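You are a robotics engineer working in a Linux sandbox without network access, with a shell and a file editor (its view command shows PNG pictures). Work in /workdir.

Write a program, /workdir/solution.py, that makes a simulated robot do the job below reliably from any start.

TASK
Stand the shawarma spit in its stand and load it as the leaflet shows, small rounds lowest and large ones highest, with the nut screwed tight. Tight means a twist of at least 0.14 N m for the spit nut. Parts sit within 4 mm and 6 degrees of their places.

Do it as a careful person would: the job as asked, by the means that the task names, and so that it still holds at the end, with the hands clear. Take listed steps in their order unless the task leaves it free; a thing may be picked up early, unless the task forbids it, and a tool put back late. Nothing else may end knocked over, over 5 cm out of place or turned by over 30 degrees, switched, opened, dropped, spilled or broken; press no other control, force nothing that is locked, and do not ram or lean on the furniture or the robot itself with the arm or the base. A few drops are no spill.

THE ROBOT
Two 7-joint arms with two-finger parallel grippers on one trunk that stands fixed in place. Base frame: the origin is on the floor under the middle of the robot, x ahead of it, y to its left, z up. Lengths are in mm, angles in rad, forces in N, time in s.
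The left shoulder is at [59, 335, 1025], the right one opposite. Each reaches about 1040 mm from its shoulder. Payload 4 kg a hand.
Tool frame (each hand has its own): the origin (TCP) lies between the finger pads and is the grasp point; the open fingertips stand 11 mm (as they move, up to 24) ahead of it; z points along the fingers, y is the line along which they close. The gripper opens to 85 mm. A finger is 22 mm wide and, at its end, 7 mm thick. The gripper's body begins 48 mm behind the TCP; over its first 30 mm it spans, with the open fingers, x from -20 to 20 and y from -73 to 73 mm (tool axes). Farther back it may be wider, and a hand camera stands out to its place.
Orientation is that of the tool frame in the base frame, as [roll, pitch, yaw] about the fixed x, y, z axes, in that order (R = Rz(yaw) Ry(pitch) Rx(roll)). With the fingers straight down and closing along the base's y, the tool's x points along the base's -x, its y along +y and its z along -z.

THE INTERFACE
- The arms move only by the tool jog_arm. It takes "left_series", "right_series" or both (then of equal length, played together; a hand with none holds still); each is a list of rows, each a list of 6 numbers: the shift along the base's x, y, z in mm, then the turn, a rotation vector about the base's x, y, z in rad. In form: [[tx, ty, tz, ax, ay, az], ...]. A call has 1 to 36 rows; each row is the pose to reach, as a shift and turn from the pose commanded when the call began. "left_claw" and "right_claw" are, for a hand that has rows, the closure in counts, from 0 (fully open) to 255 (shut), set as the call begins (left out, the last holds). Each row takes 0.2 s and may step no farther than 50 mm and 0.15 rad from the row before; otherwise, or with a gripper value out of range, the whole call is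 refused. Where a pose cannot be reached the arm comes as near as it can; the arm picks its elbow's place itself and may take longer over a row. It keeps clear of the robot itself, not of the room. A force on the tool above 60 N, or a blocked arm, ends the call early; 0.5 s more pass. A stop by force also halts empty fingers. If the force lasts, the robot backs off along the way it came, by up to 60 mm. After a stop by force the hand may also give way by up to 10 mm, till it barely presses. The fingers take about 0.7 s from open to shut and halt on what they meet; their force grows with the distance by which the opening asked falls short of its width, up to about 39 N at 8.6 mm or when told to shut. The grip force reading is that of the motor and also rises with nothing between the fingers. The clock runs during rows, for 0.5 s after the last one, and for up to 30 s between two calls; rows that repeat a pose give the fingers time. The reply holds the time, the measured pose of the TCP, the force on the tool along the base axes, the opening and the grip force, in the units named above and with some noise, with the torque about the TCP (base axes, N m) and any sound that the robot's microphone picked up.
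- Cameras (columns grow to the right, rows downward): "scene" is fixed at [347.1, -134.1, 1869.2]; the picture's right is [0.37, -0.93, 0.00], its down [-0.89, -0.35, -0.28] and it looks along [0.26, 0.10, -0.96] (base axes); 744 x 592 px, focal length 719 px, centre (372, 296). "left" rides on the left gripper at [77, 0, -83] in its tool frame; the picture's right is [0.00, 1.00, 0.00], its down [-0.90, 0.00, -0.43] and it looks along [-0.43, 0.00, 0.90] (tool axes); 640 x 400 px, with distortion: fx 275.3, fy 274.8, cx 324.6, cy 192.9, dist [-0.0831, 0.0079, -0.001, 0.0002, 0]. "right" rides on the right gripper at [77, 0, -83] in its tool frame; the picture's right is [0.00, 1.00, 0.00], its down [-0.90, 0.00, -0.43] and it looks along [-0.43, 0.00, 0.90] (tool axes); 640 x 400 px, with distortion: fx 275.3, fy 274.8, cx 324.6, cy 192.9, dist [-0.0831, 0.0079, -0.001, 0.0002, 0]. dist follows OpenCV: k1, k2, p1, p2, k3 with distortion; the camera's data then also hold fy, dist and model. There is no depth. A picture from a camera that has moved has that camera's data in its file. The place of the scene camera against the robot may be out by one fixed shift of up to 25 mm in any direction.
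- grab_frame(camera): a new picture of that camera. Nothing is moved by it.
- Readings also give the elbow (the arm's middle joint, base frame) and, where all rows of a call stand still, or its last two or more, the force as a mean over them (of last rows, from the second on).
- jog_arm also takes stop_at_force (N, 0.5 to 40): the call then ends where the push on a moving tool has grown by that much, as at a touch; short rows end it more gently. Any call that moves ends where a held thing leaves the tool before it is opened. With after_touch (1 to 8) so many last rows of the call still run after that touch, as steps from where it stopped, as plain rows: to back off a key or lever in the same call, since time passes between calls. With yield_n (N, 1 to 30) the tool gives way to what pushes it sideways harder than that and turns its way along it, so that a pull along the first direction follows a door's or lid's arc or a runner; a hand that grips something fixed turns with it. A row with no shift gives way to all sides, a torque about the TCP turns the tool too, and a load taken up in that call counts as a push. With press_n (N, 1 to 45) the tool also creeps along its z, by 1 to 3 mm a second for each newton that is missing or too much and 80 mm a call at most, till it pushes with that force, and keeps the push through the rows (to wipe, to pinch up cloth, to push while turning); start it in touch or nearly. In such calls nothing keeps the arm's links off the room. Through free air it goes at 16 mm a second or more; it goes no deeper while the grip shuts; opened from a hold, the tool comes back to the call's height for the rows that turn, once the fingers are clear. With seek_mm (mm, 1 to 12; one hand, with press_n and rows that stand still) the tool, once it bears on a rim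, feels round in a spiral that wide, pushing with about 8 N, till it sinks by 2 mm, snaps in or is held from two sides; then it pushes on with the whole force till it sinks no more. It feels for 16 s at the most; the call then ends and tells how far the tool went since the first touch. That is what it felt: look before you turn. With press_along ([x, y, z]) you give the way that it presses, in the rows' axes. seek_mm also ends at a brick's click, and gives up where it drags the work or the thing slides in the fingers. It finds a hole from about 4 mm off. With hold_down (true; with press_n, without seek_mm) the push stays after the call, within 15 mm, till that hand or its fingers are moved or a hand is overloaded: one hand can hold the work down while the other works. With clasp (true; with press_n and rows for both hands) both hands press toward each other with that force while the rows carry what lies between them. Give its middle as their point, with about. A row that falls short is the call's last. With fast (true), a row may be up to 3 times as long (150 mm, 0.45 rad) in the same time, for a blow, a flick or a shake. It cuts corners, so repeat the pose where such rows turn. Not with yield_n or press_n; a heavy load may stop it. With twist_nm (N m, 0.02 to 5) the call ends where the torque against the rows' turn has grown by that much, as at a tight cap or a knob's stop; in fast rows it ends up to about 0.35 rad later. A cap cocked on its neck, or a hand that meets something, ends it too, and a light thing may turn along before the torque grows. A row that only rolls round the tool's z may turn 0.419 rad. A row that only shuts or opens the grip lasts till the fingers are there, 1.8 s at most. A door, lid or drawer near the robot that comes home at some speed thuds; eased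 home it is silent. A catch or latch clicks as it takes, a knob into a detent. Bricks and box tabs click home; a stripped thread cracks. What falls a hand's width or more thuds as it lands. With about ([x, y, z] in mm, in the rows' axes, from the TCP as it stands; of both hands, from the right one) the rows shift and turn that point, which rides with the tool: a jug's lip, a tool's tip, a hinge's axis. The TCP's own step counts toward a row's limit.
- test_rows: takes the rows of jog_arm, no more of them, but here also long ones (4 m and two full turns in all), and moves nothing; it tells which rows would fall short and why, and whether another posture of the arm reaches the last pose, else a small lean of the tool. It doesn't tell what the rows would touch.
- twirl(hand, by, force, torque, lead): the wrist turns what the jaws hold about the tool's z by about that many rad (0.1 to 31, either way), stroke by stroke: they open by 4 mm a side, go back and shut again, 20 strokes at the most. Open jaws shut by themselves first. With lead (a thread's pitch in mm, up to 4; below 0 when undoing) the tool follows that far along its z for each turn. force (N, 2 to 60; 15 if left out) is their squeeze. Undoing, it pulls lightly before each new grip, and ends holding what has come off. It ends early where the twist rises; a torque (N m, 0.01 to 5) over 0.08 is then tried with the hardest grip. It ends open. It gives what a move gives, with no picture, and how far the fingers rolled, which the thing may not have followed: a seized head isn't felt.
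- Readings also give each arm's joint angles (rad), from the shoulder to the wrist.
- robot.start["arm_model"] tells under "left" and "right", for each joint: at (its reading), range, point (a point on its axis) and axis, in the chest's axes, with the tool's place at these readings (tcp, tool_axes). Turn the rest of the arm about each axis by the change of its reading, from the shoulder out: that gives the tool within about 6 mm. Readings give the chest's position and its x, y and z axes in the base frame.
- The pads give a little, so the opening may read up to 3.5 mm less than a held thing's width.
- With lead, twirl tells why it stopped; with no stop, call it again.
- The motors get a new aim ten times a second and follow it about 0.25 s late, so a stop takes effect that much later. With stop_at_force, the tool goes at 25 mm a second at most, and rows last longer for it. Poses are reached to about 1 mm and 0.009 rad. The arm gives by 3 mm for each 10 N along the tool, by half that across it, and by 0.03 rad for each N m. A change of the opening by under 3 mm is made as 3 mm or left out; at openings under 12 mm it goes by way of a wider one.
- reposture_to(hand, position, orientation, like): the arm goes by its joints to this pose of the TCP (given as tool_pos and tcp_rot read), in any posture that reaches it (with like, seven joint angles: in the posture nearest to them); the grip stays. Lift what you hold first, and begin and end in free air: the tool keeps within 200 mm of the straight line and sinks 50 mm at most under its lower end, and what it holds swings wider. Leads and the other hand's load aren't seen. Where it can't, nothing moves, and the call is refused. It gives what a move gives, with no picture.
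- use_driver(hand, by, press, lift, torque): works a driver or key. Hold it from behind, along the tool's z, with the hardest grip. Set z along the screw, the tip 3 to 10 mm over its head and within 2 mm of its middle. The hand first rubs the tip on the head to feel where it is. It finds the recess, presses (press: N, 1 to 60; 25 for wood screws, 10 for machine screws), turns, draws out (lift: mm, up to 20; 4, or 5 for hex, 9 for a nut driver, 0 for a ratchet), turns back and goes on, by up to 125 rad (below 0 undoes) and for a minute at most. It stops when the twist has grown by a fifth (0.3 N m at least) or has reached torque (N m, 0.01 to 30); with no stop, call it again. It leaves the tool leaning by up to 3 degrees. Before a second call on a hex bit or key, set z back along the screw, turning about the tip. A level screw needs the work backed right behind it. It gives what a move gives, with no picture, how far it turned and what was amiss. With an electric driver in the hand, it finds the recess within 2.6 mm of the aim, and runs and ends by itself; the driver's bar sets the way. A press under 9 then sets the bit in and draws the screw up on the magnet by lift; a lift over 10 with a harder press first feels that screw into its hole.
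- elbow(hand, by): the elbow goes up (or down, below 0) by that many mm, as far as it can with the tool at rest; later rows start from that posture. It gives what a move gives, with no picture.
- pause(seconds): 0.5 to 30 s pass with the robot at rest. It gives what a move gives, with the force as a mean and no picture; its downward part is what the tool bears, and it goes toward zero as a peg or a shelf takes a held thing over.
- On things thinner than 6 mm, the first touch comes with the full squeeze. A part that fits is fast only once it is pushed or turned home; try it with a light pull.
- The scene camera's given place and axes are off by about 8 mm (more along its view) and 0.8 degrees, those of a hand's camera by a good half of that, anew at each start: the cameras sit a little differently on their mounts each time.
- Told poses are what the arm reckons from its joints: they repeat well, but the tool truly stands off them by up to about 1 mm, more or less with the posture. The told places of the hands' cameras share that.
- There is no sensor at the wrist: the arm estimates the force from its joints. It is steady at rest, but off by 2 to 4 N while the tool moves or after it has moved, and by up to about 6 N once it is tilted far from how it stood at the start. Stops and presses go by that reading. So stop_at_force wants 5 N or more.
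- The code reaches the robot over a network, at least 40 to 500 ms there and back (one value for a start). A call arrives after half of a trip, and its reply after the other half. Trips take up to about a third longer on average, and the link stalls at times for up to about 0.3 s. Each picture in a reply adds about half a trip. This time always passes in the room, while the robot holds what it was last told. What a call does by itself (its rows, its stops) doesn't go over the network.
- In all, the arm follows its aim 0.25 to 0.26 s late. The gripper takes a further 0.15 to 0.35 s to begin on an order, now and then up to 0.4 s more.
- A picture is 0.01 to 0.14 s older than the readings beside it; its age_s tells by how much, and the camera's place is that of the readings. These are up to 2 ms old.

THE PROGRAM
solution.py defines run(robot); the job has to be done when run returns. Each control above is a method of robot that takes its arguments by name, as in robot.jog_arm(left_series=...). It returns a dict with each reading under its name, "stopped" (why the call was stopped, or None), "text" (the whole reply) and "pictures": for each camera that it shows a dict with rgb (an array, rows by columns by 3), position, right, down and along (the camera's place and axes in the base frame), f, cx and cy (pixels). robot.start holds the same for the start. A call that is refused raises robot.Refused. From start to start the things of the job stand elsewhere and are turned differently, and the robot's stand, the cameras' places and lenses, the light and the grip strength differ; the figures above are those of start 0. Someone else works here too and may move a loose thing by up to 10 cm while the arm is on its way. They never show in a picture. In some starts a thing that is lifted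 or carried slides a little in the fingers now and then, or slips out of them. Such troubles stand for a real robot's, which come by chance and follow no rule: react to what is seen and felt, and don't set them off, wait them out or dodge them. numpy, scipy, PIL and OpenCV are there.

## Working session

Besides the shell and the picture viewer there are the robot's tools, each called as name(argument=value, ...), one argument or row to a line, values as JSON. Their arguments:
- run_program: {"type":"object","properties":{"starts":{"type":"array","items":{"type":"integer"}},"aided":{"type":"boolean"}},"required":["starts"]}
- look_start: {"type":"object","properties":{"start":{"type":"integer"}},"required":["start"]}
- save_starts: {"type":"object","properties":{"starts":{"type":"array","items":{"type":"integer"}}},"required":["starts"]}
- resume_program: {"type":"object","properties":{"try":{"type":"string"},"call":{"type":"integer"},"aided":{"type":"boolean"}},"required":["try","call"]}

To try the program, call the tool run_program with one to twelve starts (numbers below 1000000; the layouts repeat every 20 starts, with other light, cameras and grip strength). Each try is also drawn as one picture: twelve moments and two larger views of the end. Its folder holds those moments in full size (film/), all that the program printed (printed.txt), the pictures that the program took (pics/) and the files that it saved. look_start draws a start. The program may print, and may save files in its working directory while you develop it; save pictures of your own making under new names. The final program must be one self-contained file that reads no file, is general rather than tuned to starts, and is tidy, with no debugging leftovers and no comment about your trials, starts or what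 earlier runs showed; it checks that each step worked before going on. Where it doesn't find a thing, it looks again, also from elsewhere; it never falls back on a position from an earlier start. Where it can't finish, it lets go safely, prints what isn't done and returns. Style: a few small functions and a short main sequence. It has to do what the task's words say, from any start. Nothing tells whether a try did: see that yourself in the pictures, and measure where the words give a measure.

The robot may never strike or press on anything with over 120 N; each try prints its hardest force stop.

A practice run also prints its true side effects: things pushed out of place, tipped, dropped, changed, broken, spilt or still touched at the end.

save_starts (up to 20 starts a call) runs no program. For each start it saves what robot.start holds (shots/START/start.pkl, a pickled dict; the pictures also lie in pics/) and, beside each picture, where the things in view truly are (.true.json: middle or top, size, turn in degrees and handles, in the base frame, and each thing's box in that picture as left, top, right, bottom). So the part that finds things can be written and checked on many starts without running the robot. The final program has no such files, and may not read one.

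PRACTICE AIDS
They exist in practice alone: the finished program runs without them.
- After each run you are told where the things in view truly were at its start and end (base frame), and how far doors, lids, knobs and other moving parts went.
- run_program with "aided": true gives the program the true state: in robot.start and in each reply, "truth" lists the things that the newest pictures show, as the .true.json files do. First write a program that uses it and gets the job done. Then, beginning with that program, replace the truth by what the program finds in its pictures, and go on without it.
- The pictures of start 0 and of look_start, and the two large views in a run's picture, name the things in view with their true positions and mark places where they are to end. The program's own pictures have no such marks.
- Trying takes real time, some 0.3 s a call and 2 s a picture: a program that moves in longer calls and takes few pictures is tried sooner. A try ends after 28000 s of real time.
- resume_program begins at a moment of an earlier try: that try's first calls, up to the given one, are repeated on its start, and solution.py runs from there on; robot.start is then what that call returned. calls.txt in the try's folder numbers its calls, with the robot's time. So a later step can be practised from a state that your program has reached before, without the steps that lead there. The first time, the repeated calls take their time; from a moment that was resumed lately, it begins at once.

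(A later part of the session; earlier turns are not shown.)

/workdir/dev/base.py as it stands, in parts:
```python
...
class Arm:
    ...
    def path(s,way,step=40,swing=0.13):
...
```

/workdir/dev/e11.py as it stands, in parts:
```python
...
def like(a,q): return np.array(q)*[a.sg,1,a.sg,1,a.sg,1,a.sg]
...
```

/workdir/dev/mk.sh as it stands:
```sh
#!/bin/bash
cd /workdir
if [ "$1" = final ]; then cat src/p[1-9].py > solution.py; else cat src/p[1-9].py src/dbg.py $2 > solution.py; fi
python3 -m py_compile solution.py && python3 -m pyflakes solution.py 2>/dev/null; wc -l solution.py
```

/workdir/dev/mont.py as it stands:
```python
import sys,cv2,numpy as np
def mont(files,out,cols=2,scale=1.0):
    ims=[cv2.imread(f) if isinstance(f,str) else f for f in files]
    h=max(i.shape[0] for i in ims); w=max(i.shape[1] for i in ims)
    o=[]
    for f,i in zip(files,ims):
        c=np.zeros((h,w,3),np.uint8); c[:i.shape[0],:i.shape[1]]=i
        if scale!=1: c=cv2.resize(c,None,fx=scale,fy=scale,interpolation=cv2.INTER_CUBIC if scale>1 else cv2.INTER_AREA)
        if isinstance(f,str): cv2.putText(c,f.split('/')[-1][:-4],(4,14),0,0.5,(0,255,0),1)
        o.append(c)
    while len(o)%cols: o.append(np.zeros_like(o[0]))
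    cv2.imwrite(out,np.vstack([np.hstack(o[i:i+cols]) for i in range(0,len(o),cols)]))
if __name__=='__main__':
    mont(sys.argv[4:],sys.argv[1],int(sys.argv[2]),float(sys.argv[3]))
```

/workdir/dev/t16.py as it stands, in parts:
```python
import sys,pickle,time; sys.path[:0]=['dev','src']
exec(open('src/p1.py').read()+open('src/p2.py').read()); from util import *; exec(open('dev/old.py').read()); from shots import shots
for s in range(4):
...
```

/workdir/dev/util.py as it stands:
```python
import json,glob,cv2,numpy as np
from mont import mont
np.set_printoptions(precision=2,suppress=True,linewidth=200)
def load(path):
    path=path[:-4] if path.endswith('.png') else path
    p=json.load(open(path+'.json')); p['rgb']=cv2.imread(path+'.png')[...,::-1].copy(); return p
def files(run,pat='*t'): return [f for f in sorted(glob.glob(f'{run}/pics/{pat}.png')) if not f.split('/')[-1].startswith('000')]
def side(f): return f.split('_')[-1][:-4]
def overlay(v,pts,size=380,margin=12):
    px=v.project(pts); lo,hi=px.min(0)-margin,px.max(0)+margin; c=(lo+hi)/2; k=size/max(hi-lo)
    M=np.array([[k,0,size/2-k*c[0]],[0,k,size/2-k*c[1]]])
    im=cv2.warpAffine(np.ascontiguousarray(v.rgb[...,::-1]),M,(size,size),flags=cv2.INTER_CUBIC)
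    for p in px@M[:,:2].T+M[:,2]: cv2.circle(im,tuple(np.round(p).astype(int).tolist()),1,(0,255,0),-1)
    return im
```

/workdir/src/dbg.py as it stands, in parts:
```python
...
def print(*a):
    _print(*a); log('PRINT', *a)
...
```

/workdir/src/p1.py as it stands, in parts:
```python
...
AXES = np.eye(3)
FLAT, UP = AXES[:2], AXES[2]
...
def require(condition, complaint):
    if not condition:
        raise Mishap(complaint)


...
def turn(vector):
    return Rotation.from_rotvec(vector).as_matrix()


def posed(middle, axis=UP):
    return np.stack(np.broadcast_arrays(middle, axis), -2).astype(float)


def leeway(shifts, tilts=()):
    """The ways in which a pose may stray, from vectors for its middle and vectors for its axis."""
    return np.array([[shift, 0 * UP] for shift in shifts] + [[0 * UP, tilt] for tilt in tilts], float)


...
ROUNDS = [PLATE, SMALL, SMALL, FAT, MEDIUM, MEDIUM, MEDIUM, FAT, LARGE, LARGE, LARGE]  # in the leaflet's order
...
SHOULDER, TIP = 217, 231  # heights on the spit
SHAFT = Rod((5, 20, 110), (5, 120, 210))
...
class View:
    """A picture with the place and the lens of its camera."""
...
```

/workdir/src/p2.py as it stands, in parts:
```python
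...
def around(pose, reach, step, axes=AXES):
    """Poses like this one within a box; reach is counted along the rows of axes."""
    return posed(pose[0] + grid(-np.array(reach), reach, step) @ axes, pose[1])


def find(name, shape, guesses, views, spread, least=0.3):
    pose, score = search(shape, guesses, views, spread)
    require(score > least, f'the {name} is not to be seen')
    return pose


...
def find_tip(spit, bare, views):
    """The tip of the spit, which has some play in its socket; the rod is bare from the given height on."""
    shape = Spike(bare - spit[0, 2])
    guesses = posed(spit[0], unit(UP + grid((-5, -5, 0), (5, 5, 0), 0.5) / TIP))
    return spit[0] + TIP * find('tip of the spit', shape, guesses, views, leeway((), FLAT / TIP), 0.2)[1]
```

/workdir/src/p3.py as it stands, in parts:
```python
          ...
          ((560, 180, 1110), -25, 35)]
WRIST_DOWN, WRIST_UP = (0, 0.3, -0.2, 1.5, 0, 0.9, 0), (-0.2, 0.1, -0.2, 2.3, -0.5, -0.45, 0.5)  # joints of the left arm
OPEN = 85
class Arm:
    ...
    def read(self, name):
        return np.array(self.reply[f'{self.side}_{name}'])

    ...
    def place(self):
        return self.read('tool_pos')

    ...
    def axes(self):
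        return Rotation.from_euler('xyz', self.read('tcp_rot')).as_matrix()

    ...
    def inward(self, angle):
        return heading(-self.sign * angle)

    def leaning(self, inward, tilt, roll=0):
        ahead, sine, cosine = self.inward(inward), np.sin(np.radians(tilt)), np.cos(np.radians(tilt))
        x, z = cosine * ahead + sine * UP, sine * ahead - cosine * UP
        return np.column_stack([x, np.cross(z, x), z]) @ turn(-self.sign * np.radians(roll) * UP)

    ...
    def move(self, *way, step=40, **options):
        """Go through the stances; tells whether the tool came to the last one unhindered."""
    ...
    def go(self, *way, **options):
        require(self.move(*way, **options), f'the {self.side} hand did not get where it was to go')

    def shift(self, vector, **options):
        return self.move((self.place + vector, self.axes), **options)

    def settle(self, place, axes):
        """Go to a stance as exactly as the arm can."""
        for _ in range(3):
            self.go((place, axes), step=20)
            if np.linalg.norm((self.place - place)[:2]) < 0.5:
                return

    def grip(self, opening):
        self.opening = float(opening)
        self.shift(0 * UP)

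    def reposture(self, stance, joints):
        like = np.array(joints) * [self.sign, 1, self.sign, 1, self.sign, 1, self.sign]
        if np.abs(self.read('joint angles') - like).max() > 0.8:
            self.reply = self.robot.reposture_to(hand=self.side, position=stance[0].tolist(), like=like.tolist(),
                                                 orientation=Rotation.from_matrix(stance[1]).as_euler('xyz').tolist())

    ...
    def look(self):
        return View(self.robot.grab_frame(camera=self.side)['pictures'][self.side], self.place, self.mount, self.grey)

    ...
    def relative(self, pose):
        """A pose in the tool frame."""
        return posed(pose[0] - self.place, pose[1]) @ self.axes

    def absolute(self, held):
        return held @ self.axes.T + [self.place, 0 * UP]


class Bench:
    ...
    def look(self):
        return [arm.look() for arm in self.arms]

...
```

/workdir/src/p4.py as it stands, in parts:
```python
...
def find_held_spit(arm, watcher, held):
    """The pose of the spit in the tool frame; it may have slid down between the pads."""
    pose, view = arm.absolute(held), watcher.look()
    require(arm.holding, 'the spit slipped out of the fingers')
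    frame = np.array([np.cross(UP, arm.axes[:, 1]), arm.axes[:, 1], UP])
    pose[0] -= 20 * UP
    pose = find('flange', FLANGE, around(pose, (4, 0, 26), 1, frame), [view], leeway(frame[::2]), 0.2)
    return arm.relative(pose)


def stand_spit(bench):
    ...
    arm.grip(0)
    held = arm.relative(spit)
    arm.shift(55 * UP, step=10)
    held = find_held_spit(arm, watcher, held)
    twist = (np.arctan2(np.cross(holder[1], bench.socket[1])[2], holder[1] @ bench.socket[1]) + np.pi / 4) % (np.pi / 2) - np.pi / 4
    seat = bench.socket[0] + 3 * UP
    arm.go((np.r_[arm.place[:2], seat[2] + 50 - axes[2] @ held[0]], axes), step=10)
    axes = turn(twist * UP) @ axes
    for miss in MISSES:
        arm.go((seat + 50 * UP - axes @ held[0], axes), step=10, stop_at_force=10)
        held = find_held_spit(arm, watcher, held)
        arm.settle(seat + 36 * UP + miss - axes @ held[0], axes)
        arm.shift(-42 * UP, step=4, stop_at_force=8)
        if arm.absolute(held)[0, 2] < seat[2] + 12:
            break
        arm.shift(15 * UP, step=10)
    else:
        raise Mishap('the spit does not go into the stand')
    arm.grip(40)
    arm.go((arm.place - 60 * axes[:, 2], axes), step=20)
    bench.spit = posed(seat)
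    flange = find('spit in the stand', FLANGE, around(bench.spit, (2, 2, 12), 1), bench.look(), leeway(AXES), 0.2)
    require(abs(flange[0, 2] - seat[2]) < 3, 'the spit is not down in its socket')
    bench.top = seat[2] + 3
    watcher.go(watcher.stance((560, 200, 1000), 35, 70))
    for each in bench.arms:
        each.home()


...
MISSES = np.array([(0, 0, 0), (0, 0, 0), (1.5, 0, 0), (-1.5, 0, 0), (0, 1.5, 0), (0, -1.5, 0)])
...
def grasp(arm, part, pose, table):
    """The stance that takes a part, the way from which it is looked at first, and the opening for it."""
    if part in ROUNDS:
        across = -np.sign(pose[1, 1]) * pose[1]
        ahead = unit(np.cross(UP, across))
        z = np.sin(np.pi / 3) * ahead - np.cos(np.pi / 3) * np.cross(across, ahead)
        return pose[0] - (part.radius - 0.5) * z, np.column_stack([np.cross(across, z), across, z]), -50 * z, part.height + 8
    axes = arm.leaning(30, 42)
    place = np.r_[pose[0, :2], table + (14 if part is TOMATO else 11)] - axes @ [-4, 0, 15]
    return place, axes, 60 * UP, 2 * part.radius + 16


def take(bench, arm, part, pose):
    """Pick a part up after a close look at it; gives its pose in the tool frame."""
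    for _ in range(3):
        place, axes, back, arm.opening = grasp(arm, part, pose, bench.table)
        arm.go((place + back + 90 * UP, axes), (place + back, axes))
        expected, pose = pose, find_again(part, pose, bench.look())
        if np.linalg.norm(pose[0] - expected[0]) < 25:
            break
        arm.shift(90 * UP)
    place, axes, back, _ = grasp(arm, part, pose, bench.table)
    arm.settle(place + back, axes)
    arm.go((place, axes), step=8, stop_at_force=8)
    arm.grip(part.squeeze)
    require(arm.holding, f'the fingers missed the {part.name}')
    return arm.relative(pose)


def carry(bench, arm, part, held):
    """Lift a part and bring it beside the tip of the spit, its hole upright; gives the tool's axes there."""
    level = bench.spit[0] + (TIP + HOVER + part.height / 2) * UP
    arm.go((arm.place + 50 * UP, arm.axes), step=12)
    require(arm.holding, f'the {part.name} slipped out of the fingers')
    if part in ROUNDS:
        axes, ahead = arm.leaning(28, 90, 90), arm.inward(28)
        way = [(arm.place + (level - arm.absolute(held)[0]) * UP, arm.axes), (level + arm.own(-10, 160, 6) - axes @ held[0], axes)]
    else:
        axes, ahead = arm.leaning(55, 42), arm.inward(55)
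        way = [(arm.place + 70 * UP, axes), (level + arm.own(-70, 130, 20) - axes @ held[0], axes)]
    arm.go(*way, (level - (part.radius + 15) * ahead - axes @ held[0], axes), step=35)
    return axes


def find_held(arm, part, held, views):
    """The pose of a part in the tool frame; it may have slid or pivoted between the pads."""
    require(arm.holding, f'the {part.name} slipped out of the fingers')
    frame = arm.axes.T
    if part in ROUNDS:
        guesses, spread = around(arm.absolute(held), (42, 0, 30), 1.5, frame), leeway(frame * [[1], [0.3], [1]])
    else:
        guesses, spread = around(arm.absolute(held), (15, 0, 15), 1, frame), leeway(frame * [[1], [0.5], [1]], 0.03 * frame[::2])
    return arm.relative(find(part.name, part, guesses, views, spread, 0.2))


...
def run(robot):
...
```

```bash
cd /workdir; cat > dev/rv.py <<'E'
"""Offline access to the views of a run."""
import sys,pickle,glob,types,numpy as np,cv2
sys.path.insert(0,'/workdir/dev')
from util import load,overlay
from mont import mont
S=types.ModuleType('S'); exec(compile(''.join(open(f).read() for f in sorted(glob.glob('/workdir/src/p[1-9].py'))),'src','exec'),S.__dict__)
class Run:
    def __init__(s,name):
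        s.dir='/workdir/runs/'+name; d=pickle.load(open(s.dir+'/views.pkl','rb')); s.cal=d['cal']
        fs=[f for f in glob.glob(s.dir+'/pics/*.png') if not f.split('/')[-1].startswith('000_')]
        fs.sort(key=lambda f:int(f.split('/')[-1].split('_')[0]))
        s.meta={v['n']:dict(v,file=f) for v,f in zip(d['views'],fs)}
        assert all(m['side'] in m['file'] for m in s.meta.values())
    def view(s,n):
        m=s.meta[n]; mount,grey=s.cal[m['side']]
        v=S.View(load(m['file']),m['tool'],mount,grey); v.n=n; v.meta=m; return v
    def truth(s,n,key):
        return [t for t in s.meta[n]['truth'] if key in t['name']]
    def show(s,ns,out='/workdir/v/a.png',cols=2,scale=1.3):
        mont([s.meta[n]['file'] for n in ns],out,cols,scale)
E
cd dev; python3 -c "
from rv import *
r=Run('014_start5'); r.show([333,334,358,359,383,384])"
```

```text
(no output)
```

View /workdir/v/a.png

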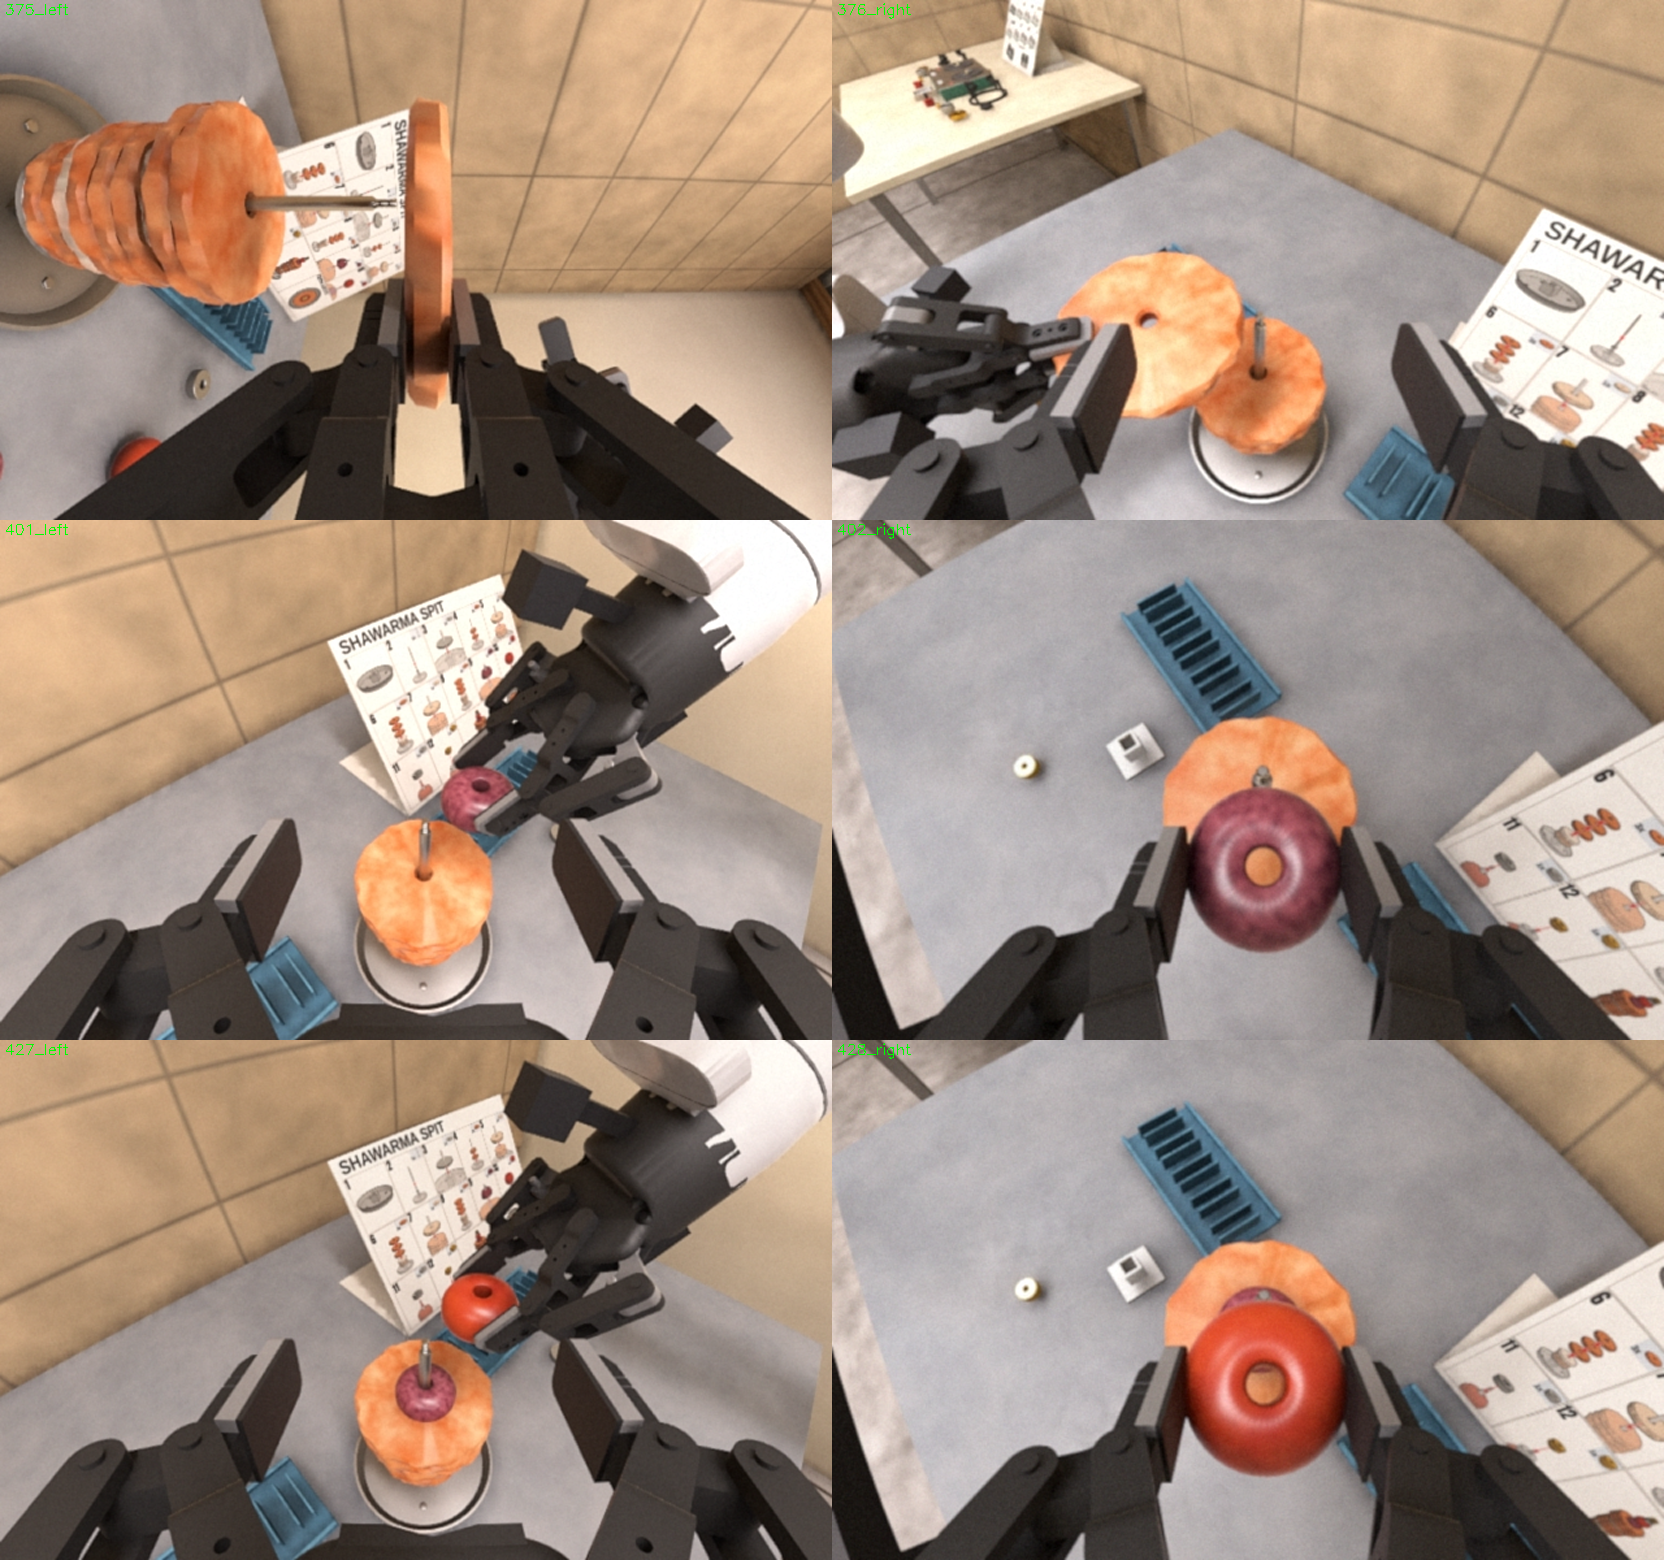

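```bash
cd /workdir; cat dev/e11.py; python3 - <<'E'
import pickle,numpy as np
d=pickle.load(open('shots/0/start.pkl','rb'))
for s in ('left','right'):
    m=d['arm_model'][s]
    js=m['joints'] if isinstance(m,dict) and 'joints' in m else m
    print(s,[j['range'] for j in js] if isinstance(js,list) else m.keys())
E
for s in 2 5; do grep -c "thread:729" runs/014_start$s/log.txt; grep "thread:729" runs/014_start$s/log.txt | cut -c1-130; done
```

```text
AX=np.array([690,0,0.])
IDS={(574,-99):0,(567,-82):3,(543,-149):4,(519,-51):5,(581,-131):6,(583,-81):7,(631,-171):8,(584,-99):9}
def mirror(a,p,az,tilt,roll=0): return np.array(p)*[1,a.sg,1],leaning(-a.sg*az,tilt,-a.sg*roll)
def like(a,q): return np.array(q)*[a.sg,1,a.sg,1,a.sg,1,a.sg]
def home(a): return mirror(a,(580,270,1080),15,65)
def T(r,nm,near=None):
    c=[t for t in r['truth'] if nm in t['name']]
    if near is not None: c.sort(key=lambda t:np.linalg.norm(np.array(t['centre'])-near))
    return c[0] if c else dict(centre=None,tilt=None,yaw=None,foot_top_z=None)
def S(t): return t['centre'],t['tilt'],t['yaw']
def tip(w): return 24+57.15*(np.sqrt(1-((w/2-5.87)/57.15)**2)-0.9947)
def spit(a,src,dst,look):
    Q=leaning(-25,55); src=np.r_[src,850.]; dst=np.r_[dst,850.]
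    play({a:a.path([(src-Q[:,2]*70,Q)])},claws={a:claw(50)}); a.go(src-Q[:,2]*8,step=20); a.grip(255)
    for tag,p,st in (('up',a.p+[0,0,38],10),('go',dst-Q[:,2]*8+[0,0,38],30)):
        r=a.go(p,step=st); t=T(r,'sha'); P,M=a.pose(); d=(np.array(t['centre'])-P)
        if r['stopped'] or abs(d[2]-22.4)>2 or t['tilt']>1 or r['left_gripper_width']<8:
            log(tag,'EVENT',r['stopped'],d,S(t),r['left_gripper_width']); r=a.go(hold=8); log('  later',S(T(r,'sha')),r['left_gripper_width']); look()
            if r['left_gripper_width']<8 or T(r,'sha')['tilt']>2: return False
    a.go(a.p-[0,0,60],step=5,stop_at_force=8); a.grip(claw(50)); a.go(a.p-Q[:,2]*60); log('spit',a.last['clock'],S(T(a.last,'sha')))
    return T(a.last,'sha')['tilt']<8
def pick_loose(a,c,d,h,w):
    Q=leaning(-a.sg*30,40); off=Q@[-4,0,15]; p=np.r_[c[:2],740+(14 if h>30 else 11)]-off
    play({a:a.path([(np.r_[a.p[:2],max(a.p[2],880)],None),(p+[0,0,110],Q),(p+[0,0,50],Q)])},claws={a:claw(d+16)})
    a.go(p,step=12); a.grip(claw(w)); return p
LOOSE=(('onion half',54,20,50),('cored tomato',53,34,50),('top collar',35,12,0))
def run(robot):
    n=IDS[tuple(int(v) for v in T(robot.start,'onion')['centre'][:2])] if T(robot.start,'onion')['centre'] else 9
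    L,R=Arm(robot,'left'),Arm(robot,'right'); both=(L,R)
    play({a:a.path([([380,a.sg*330,1150],None)]) for a in both})
    for a in both: a.repost(*home(a),like(a,[0,0.1,0,2.3,-0.6,-0.45,0.45]))
    def look(cam='scene'): return robot.grab_frame(camera=cam)
    look()
    if n==0:
        L.go([560,200,1080],leaning(-25,55)); here,there=(625,170),(690,0)
        for k in range(24):
            here=T(L.last,'sha')['centre'][:2] if k else here
            if not spit(L,here,((690,0),(625,170))[k%2],look): break
    if n==3:
        for k in range(30):
            nm,d,h,w=LOOSE[k%3]; t=T(look() if k<3 else R.last,nm)
            if not t['centre'] or abs(t['tilt'])>10 or t['centre'][0]>670 or t['centre'][2]<700: continue
            p=pick_loose(R,np.array(t['centre']),d,h,w); c0=np.array(t['centre'])-p; out=[]
            for tag,q,st in (('up',p+[0,0,60],15),('high',[620,-130,1060],40),('back',p+[0,0,60],40)):
                r=R.go(q,step=st); t=T(r,nm); P,M=R.pose()
                if r['stopped'] or r['right_gripper_width']<d-4:
                    R.go(hold=8); out.append(f'{tag} OUT {(r["stopped"] or "")[:18]} {P} {S(T(look(),nm))}'); break
                c=np.array(t['centre'])-P
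                if np.linalg.norm(c-c0)>2.5: out.append(f'{tag} slid {c-c0} {t["tilt"]}')
                c0=c
            else: R.go(p+[0,0,1],step=10,stop_at_force=8); R.grip(claw(d+16))
            log(k,R.last['clock'],nm,*out)
    if n==9:
        for z in (40,120,250):
            for nm,d,h,w in LOOSE+(('spit nut',27,15,0),):
                t=T(look(),nm)
                if not t['centre'] or t['tilt']>10 or t['centre'][0]>670 or t['centre'][2]<700: continue
                a=L if t['centre'][1]>0 else R
                p=pick_loose(a,np.array(t['centre']),d,h,w); a.go(p+[0,0,z]); a.grip(claw(d+8)); r=a.go(hold=8); log(z,nm,t['centre'],'->',S(T(r,nm)))
                a.go(np.r_[a.p[:2],900])
        look()
    if n in (4,6):
        a=L; L.go([560,200,1080],leaning(-25,55)); spit(L,(625,170),(690,0),look); L.go(*home(L))
        pick_loose(a,np.array(T(look(),'nut')['centre']),27,15,0); G=np.array([-4,0,15.])
        a.go(a.p+[0,0,60],step=15); a.go(a.p+[0,0,50],leaning(-55,40)); a.go([620,130,1060]); Q=leaning(27,40); R.go([500,-330,1100])
        a.go(AX+[0,0,1024]-Q@G,Q); look('left'); p=a.p
        for dx in (4,3,2,0):
            a.go(p+[dx,0,0]); c=T(a.last,'nut')['centre']; r=a.go(a.p-[0,0,22],step=2,stop_at_force=6); log('offset',dx,c,'->',T(r,'nut')['centre'],T(r,'nut')['foot_top_z'],S(T(r,'sha')))
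            if T(r,'nut')['foot_top_z'][0]<1001: break
        c=a.p+a.R@G; p0,R0=a.p,a.R
        def at(t,dz): return c+turn([0,0,-t])@(p0-c)-[0,0,dz],turn([0,0,-t])@R0
        ts=np.linspace(0,1.92,14); dz=0; prev=T(a.last,'nut')['yaw']; level=0.3; stuck=0
        for k in range(34):
            a.grip(255); m0=a.last['left_moment'][2]; f=a.last['left_grasp_force']
            r=play({a:[at(t,dz+t*0.16) for t in ts[1:]]},twist_nm=level); t=T(r,'nut'); done=np.linalg.norm(Rot.from_matrix(a.pose()[1]@R0.T).as_rotvec())
            a.grip(claw(38)); turned=(prev-t['yaw'])%360; prev=t['yaw']
            log(k,r['clock'],f,'level',level,'M',m0,r['left_moment'][2],a.last['left_moment'][2],'hand',round(np.degrees(done)),'nut',turned,t['foot_top_z'],T(r,'sha')['yaw'],(r['stopped'] or '')[:18],*extra(r))
            dz+=done*0.16
            if turned<8 or turned>300:
                stuck+=1; level=round(level+0.12,2)
                if stuck>=7: break
            play({a:[at(t,dz) for t in ts[::-1] if t<done-0.02 or t==0]})
    if n in (5,7,8):
        for y,r,t,w,nm,spot in {5:[(240,53,14,10,'medium',(560,370)),(332,63,14,9,'large',(450,200))],7:[(286,43,14,10,'small',(600,370)),(194,48,14,11,'fat',(480,300))],8:[(-194,41,6,0,'foot',(600,-450)),(-240,63,14,9,'large',(450,-330))]}[n]:
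            a=L if y>0 else R; b=R if y>0 else L
            c=np.array([760,y,746+r]); Q=leaning(0,60); s=r-1
            play({a:a.path([(c-Q[:,2]*(s+50)+[0,0,90],Q),(c-Q[:,2]*(s+50),Q)])},claws={a:claw(t+7)}); a.go(c-Q[:,2]*s,step=12); a.grip(claw(w)); a.go(a.p+[0,0,160],step=20)
            H=leaning(-a.sg*75,90,-a.sg*90); a.go(np.r_[spot,930]-H[:,2]*s,H); a.go(np.r_[a.p[:2],835]); a.grip(0); a.go(a.p-H[:,2]*50); a.go(a.p+[0,0,100]); a.go(*home(a)); a.report('laid',1)
            for trial,(deep,lean,sq) in enumerate(((4,8,4),(3,8,5),(4,0,4),(5,12,6))):
                tr=T(look(),nm,np.r_[spot,747]); c=np.array(tr['centre'],float); top=740+t; log(nm,'lies',S(tr))
                az=-a.sg*45; Q=turn(heading(az)*np.radians(lean)*-a.sg)@leaning(az,45); wc=r-5; wo=wc+11
                corner=np.array([-11,a.sg*(wo/2+3.5),tip(wo)]); p=np.r_[c[:2],top-deep]-Q@corner
                play({a:a.path([(p+[0,0,130],Q),(p+[0,0,30],Q)])},claws={a:claw(wo)})
                if trial==0: look(a.side)
                a.go(p,step=3,stop_at_force=6); a.report('in'); log('   depth',top-(a.pose()[0]+Q@corner)[2],S(T(a.last,nm,c)))
                if trial==0: look(a.side)
                a.go(a.p+[0,0,0.5]); a.grip(claw(wc-sq)); a.report('pinch'); log('   ',S(T(a.last,nm,c)))
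                a.go(a.p+[0,0,30],step=5); a.report('lift'); tr=T(a.last,nm,c); log('   lifted',deep,lean,S(tr))
                if tr['centre'][2]>765: break
                a.go(*home(a))
            else: continue
            rel=(np.array(tr['centre'])-a.p)@a.R; m=np.array([590,0,1000.])
            a.go(a.p+[0,0,200],step=25); a.go(m-a.R@rel); a.report('mid',1); tr=T(look(b.side),nm,m); log('   mid',S(tr))
            if tr['centre'] is None or tr['centre'][2]<900: a.go(*home(a)); continue
            H=leaning(-b.sg*45,90,-b.sg*90); c=np.array(tr['centre'],float)
            play({b:b.path([(c-H[:,2]*(s+90),H)])},claws={b:claw(t+14)}); look(b.side); b.go(c-H[:,2]*(s+2),step=10,stop_at_force=8); b.report('take',1); look(a.side)
            b.grip(claw(w)); b.report('took'); a.grip(claw(wo)); a.go(a.p+[0,0,60],step=10); log('   given',S(T(a.last,nm,m)),b.pose()[0]); look(a.side)
            a.go(*home(a)); b.go([520,b.sg*500,900]); b.grip(0); b.go(b.p-H[:,2]*50); b.go(*home(b))
left dict_keys(['at', 'range', 'point', 'axis', 'slides', 'tcp', 'tool_axes'])
right dict_keys(['at', 'range', 'point', 'axis', 'slides', 'tcp', 'tool_axes'])
12
  91  190.7 jog thread:729             r [ 651.7  -13.7 1010.3] F [ 0. -1. -0.] w 6.1 41.2 q [-0.   1.  -0.8  2.1  0.  -1.4 -0.9] 
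  99  201.8 jog thread:729             r [652.6 -16.7 976.7] F [-0.  1. -1.] w 6.1 41.0 q [-0.   1.1 -0.7  2.1  0.1 -1.4 -0.9] 
 121  247.9 jog thread:729             r [651.7 -20.2 981.7] F [-0.  0.  0.] w 13.3 15.2 q [-0.2  1.2 -1.   2.1  0.1 -1.4 -0.7] 
 146  300.2 jog thread:729             l [652.4  19.6 979.5] F [-2. -1. -2.] w 13.3 15.8 q [-0.2  1.4 -1.1  2.1  0.1 -1.4 -0.5] 
 171  352.9 jog thread:729             r [649.2 -23.5 979.8] F [-0.  0. -2.] w 13.3 10.7 q [ 0.   1.  -0.6  2.1  0.1 -1.5 -1. ] 
 195  402.7 jog thread:729             l [ 635.7   35.8 1013.8] F [-1. -2.  1.] w 13.3 15.9 q [-0.3  1.3 -1.2  2.2  0.1 -1.4 -0.4]
 203  414.7 jog thread:729             l [641.1  23.  979.5] F [ 1. -1. -3.] w 13.3 16.6 q [-0.3  1.4 -1.2  2.2  0.1 -1.4 -0.4] 
 227  465.1 jog thread:729             r [642.9 -24.2 981.3] F [-1. -0. -1.] w 13.3 16.0 q [-0.1  1.2 -0.9  2.2  0.1 -1.4 -0.8] 
 250  510.5 jog thread:729             r [642.2 -25.6 981.2] F [-0. -1. -2.] w 13.3 16.5 q [-0.2  1.2 -1.   2.2  0.1 -1.4 -0.7] 
 278  564.0 jog thread:729             l [642.9  20.  983.3] F [-1. -1. -2.] w 13.3 10.9 q [-0.3  1.5 -1.3  2.2  0.1 -1.4 -0.3] 
 303  611.5 jog thread:729             r [635.  -29.7 980.3] F [-1. -1. -2.] w 13.3 19.8 q [ 0.1  1.  -0.5  2.2  0.1 -1.5 -1.1] 
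 382  782.1 jog thread:729             l [633.1  31.2 978.1] F [-2. -1. -2.] w 13.3 20.3 q [-0.2  1.3 -1.   2.2  0.1 -1.5 -0.6] 
15
  73  147.2 jog thread:729             r [656.7 -19.7 974.6] F [-1.  4.  2.] w 5.9 33.4 q [-0.   1.1 -0.7  2.1  0.1 -1.4 -1. ] 
  99  191.1 jog thread:729             l [649.9  16.8 980.5] F [ 2. -1. -3.] w 13.2 15.5 q [-0.2  1.3 -1.1  2.1  0.1 -1.4 -0.5] 
 124  233.1 jog thread:729             r [650.8 -22.6 976.8] F [-1.  3.  1.] w 13.2 13.1 q [-0.1  1.2 -0.9  2.1  0.1 -1.4 -0.8] 
 148  273.0 jog thread:729             r [647.7 -27.1 979.7] F [-1.  3.  2.] w 13.2 9.0 q [-0.2  1.3 -1.1  2.2  0.1 -1.4 -0.6] 
 176  317.2 jog thread:729             l [ 637.8   30.5 1013.9] F [ 2. -1. -2.] w 13.2 14.8 q [-0.3  1.3 -1.2  2.2  0.1 -1.4 -0.5]
 182  322.9 jog thread:729             l [ 634.8   32.7 1013.5] F [ 1. -1. -2.] w 13.2 14.7 q [-0.3  1.3 -1.2  2.2  0.1 -1.4 -0.5]
 188  329.8 jog thread:729             l [638.8  29.1 981.6] F [ 2. -0. -5.] w 13.2 14.5 q [-0.3  1.4 -1.1  2.2  0.2 -1.4 -0.5] 
 213  375.8 jog thread:729             r [644.4 -28.3 979.6] F [-1.  2.  0.] w 13.2 14.9 q [ 0.   1.  -0.6  2.2  0.1 -1.5 -1.1] 
 234  413.9 jog thread:729             r [644.8 -26.4 980.5] F [-0.  2.  2.] w 13.2 14.4 q [-0.2  1.2 -0.9  2.2  0.1 -1.4 -0.7] 
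 259  457.3 jog thread:729             l [649.8  21.2 983.4] F [ 1. -0. -4.] w 13.2 9.0 q [-0.3  1.4 -1.2  2.1  0.1 -1.4 -0.4] 
 285  498.5 jog thread:729             r [630.4 -35.1 976.5] F [-2.  3. -1.] w 13.2 17.7 q [ 0.1  1.  -0.6  2.2  0.1 -1.5 -1.1] 
 308  534.0 jog thread:729             l [ 639.4   21.2 1014.4] F [ 2. -0. -2.] w 13.2 19.9 q [-0.3  1.4 -1.3  2.2  0.1 -1.4 -0.3]
 314  542.0 jog thread:729             l [638.4  23.4 984.7] F [ 0.  2. -4.] w 13.2 19.7 q [-0.3  1.5 -1.3  2.2  0.1 -1.4 -0.3] 
 337  578.9 jog thread:729             l [635.7  26.9 982.9] F [ 2. -0. -6.] w 13.2 20.6 q [-0.3  1.5 -1.3  2.2  0.2 -1.4 -0.2] 
 364  616.9 jog thread:729             r [682.3  -7.8 996.5] F [-1.  0.  1.] w 52.9 11.1 q [-0.2  0.9 -1.1  1.4  0.7  0.6  0.2] 
```

```bash
cd /workdir; python3 - <<'E'
import pickle,numpy as np
d=pickle.load(open('shots/0/start.pkl','rb')); print(np.round(d['arm_model']['right']['range'],2).tolist())
import re
p=open('src/p3.py').read()
p=p.replace("WRIST_DOWN, WRIST_UP = (0, 0.3, -0.2, 1.5, 0, 0.9, 0), (-0.2, 0.1, -0.2, 2.3, -0.5, -0.45, 0.5)  # joints of the left arm",
"WRIST_DOWN, WRIST_UP = (0.1, 0.1, 0.1, 1.7, -0.1, 0.8, 0.1), (0.1, 0.1, 0.1, 2.3, 0.6, -0.45, -0.4)  # joint angles")
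p=p.replace("""        like = np.array(joints) * [self.sign, 1, self.sign, 1, self.sign, 1, self.sign]
        if np.abs(self.read('joint angles') - like).max() > 0.8:
            self.reply = self.robot.reposture_to(hand=self.side, position=stance[0].tolist(), like=like.tolist(),
""","""        if np.abs(self.read('joint angles') - joints).max() > 0.7:
            self.reply = self.robot.reposture_to(hand=self.side, position=stance[0].tolist(), like=list(joints),
""")
p=p.replace("""    def settle(self, place, axes):
        \"\"\"Go to a stance as exactly as the arm can.\"\"\"
        for _ in range(3):
            self.go((place, axes), step=20)
            if np.linalg.norm((self.place - place)[:2]) < 0.5:
""","""    def settle(self, place, axes):
        \"\"\"Go to a stance as exactly as the arm can.\"\"\"
        for _ in range(3):
            self.go((place, axes), step=20)
            if np.linalg.norm((self.place - place)[:2]) < 0.7:
""")
open('src/p3.py','w').write(p)

p=open('src/p4.py').read()
a=p.index("    for miss in MISSES:\n        arm.go((seat + 50"); b=p.index("    bench.top = seat[2] + 3")
p=p[:a]+'''    arm.go((seat + 50 * UP - axes @ held[0], axes), step=10, stop_at_force=10)
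    held = find_held_spit(arm, watcher, held)
    arm.settle(seat + 36 * UP - axes @ held[0], axes)
    arm.shift(-45 * UP, step=4, stop_at_force=8)
    for angle in (0, 3, 6, 9, 6, 3, 0, -3, -6, -9, -6, -3, 0, 4, 8, 12, 15, 10, 5, 0, -4, -8, -12, -15):
        if arm.absolute(held)[0, 2] < seat[2] + 15:
            break
        turned = turn(np.radians(angle) * UP) @ axes
        stance = np.r_[(seat - turned @ held[0])[:2], arm.place[2]], turned
        arm.move(stance, stance, stance, press_n=8, press_along=[0, 0, -1])
    arm.shift(-20 * UP, step=4, stop_at_force=10)
    require(arm.absolute(held)[0, 2] < seat[2] + 15, 'the spit does not go into the stand')
    arm.grip(40)
    arm.go((arm.place - 60 * arm.axes[:, 2], arm.axes), step=20)
    bench.spit = posed(seat)
    find('spit in the stand', SHAFT, around(bench.spit, (1, 1, 0), 1), bench.look(), leeway(0.5 * FLAT, 0.005 * FLAT))
'''+p[b:]
p=p.replace("-50 * z, part.height + 8","-50 * z, part.radius / 2")
p=p.replace("""    arm.settle(place + back, axes)
    arm.go((place, axes), step=8, stop_at_force=8)
    arm.grip(part.squeeze)
    require(arm.holding, f'the fingers missed the {part.name}')
    return arm.relative(pose)
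""","""    arm.go((place + back, axes), (place, axes), step=8, stop_at_force=8)
    arm.grip(part.squeeze)
    require(arm.holding, f'the fingers missed the {part.name}')
    middle, axis = arm.relative(pose)
    return posed(middle * [1, 0, 1], AXES[1] if part in ROUNDS else axis)
""")
p=p.replace("arm.leaning(28, 90, 90), arm.inward(28)","arm.leaning(28, 90, 90 * arm.sign), (part.radius + 15) * arm.inward(28)")
p=p.replace("arm.leaning(55, 42), arm.inward(55)","arm.leaning(55, 42), (part.radius + 35) * arm.inward(55)")
p=p.replace("(level - (part.radius + 15) * ahead - axes","(level - ahead - axes")
p=p.replace("leeway(frame * [[1], [0.3], [1]])","leeway(frame[::2])")
p=p.replace("leeway(frame * [[1], [0.5], [1]], 0.03 * frame[::2])","leeway(frame[::2], 0.03 * frame[::2])")
open('src/p4.py','w').write(p)
p=open('src/p2.py').read()
p=p.replace("leeway((), FLAT / TIP), 0.2)","leeway((), FLAT / TIP), 0.1)")
open('src/p2.py','w').write(p)
E
dev/mk.sh
```

```text
[[-3.05, 3.05], [-2.2, 2.2], [-3.05, 3.05], [0.03, 2.53], [-3.05, 3.05], [-2.04, 2.04], [-3.05, 3.05]]
894 solution.py
```

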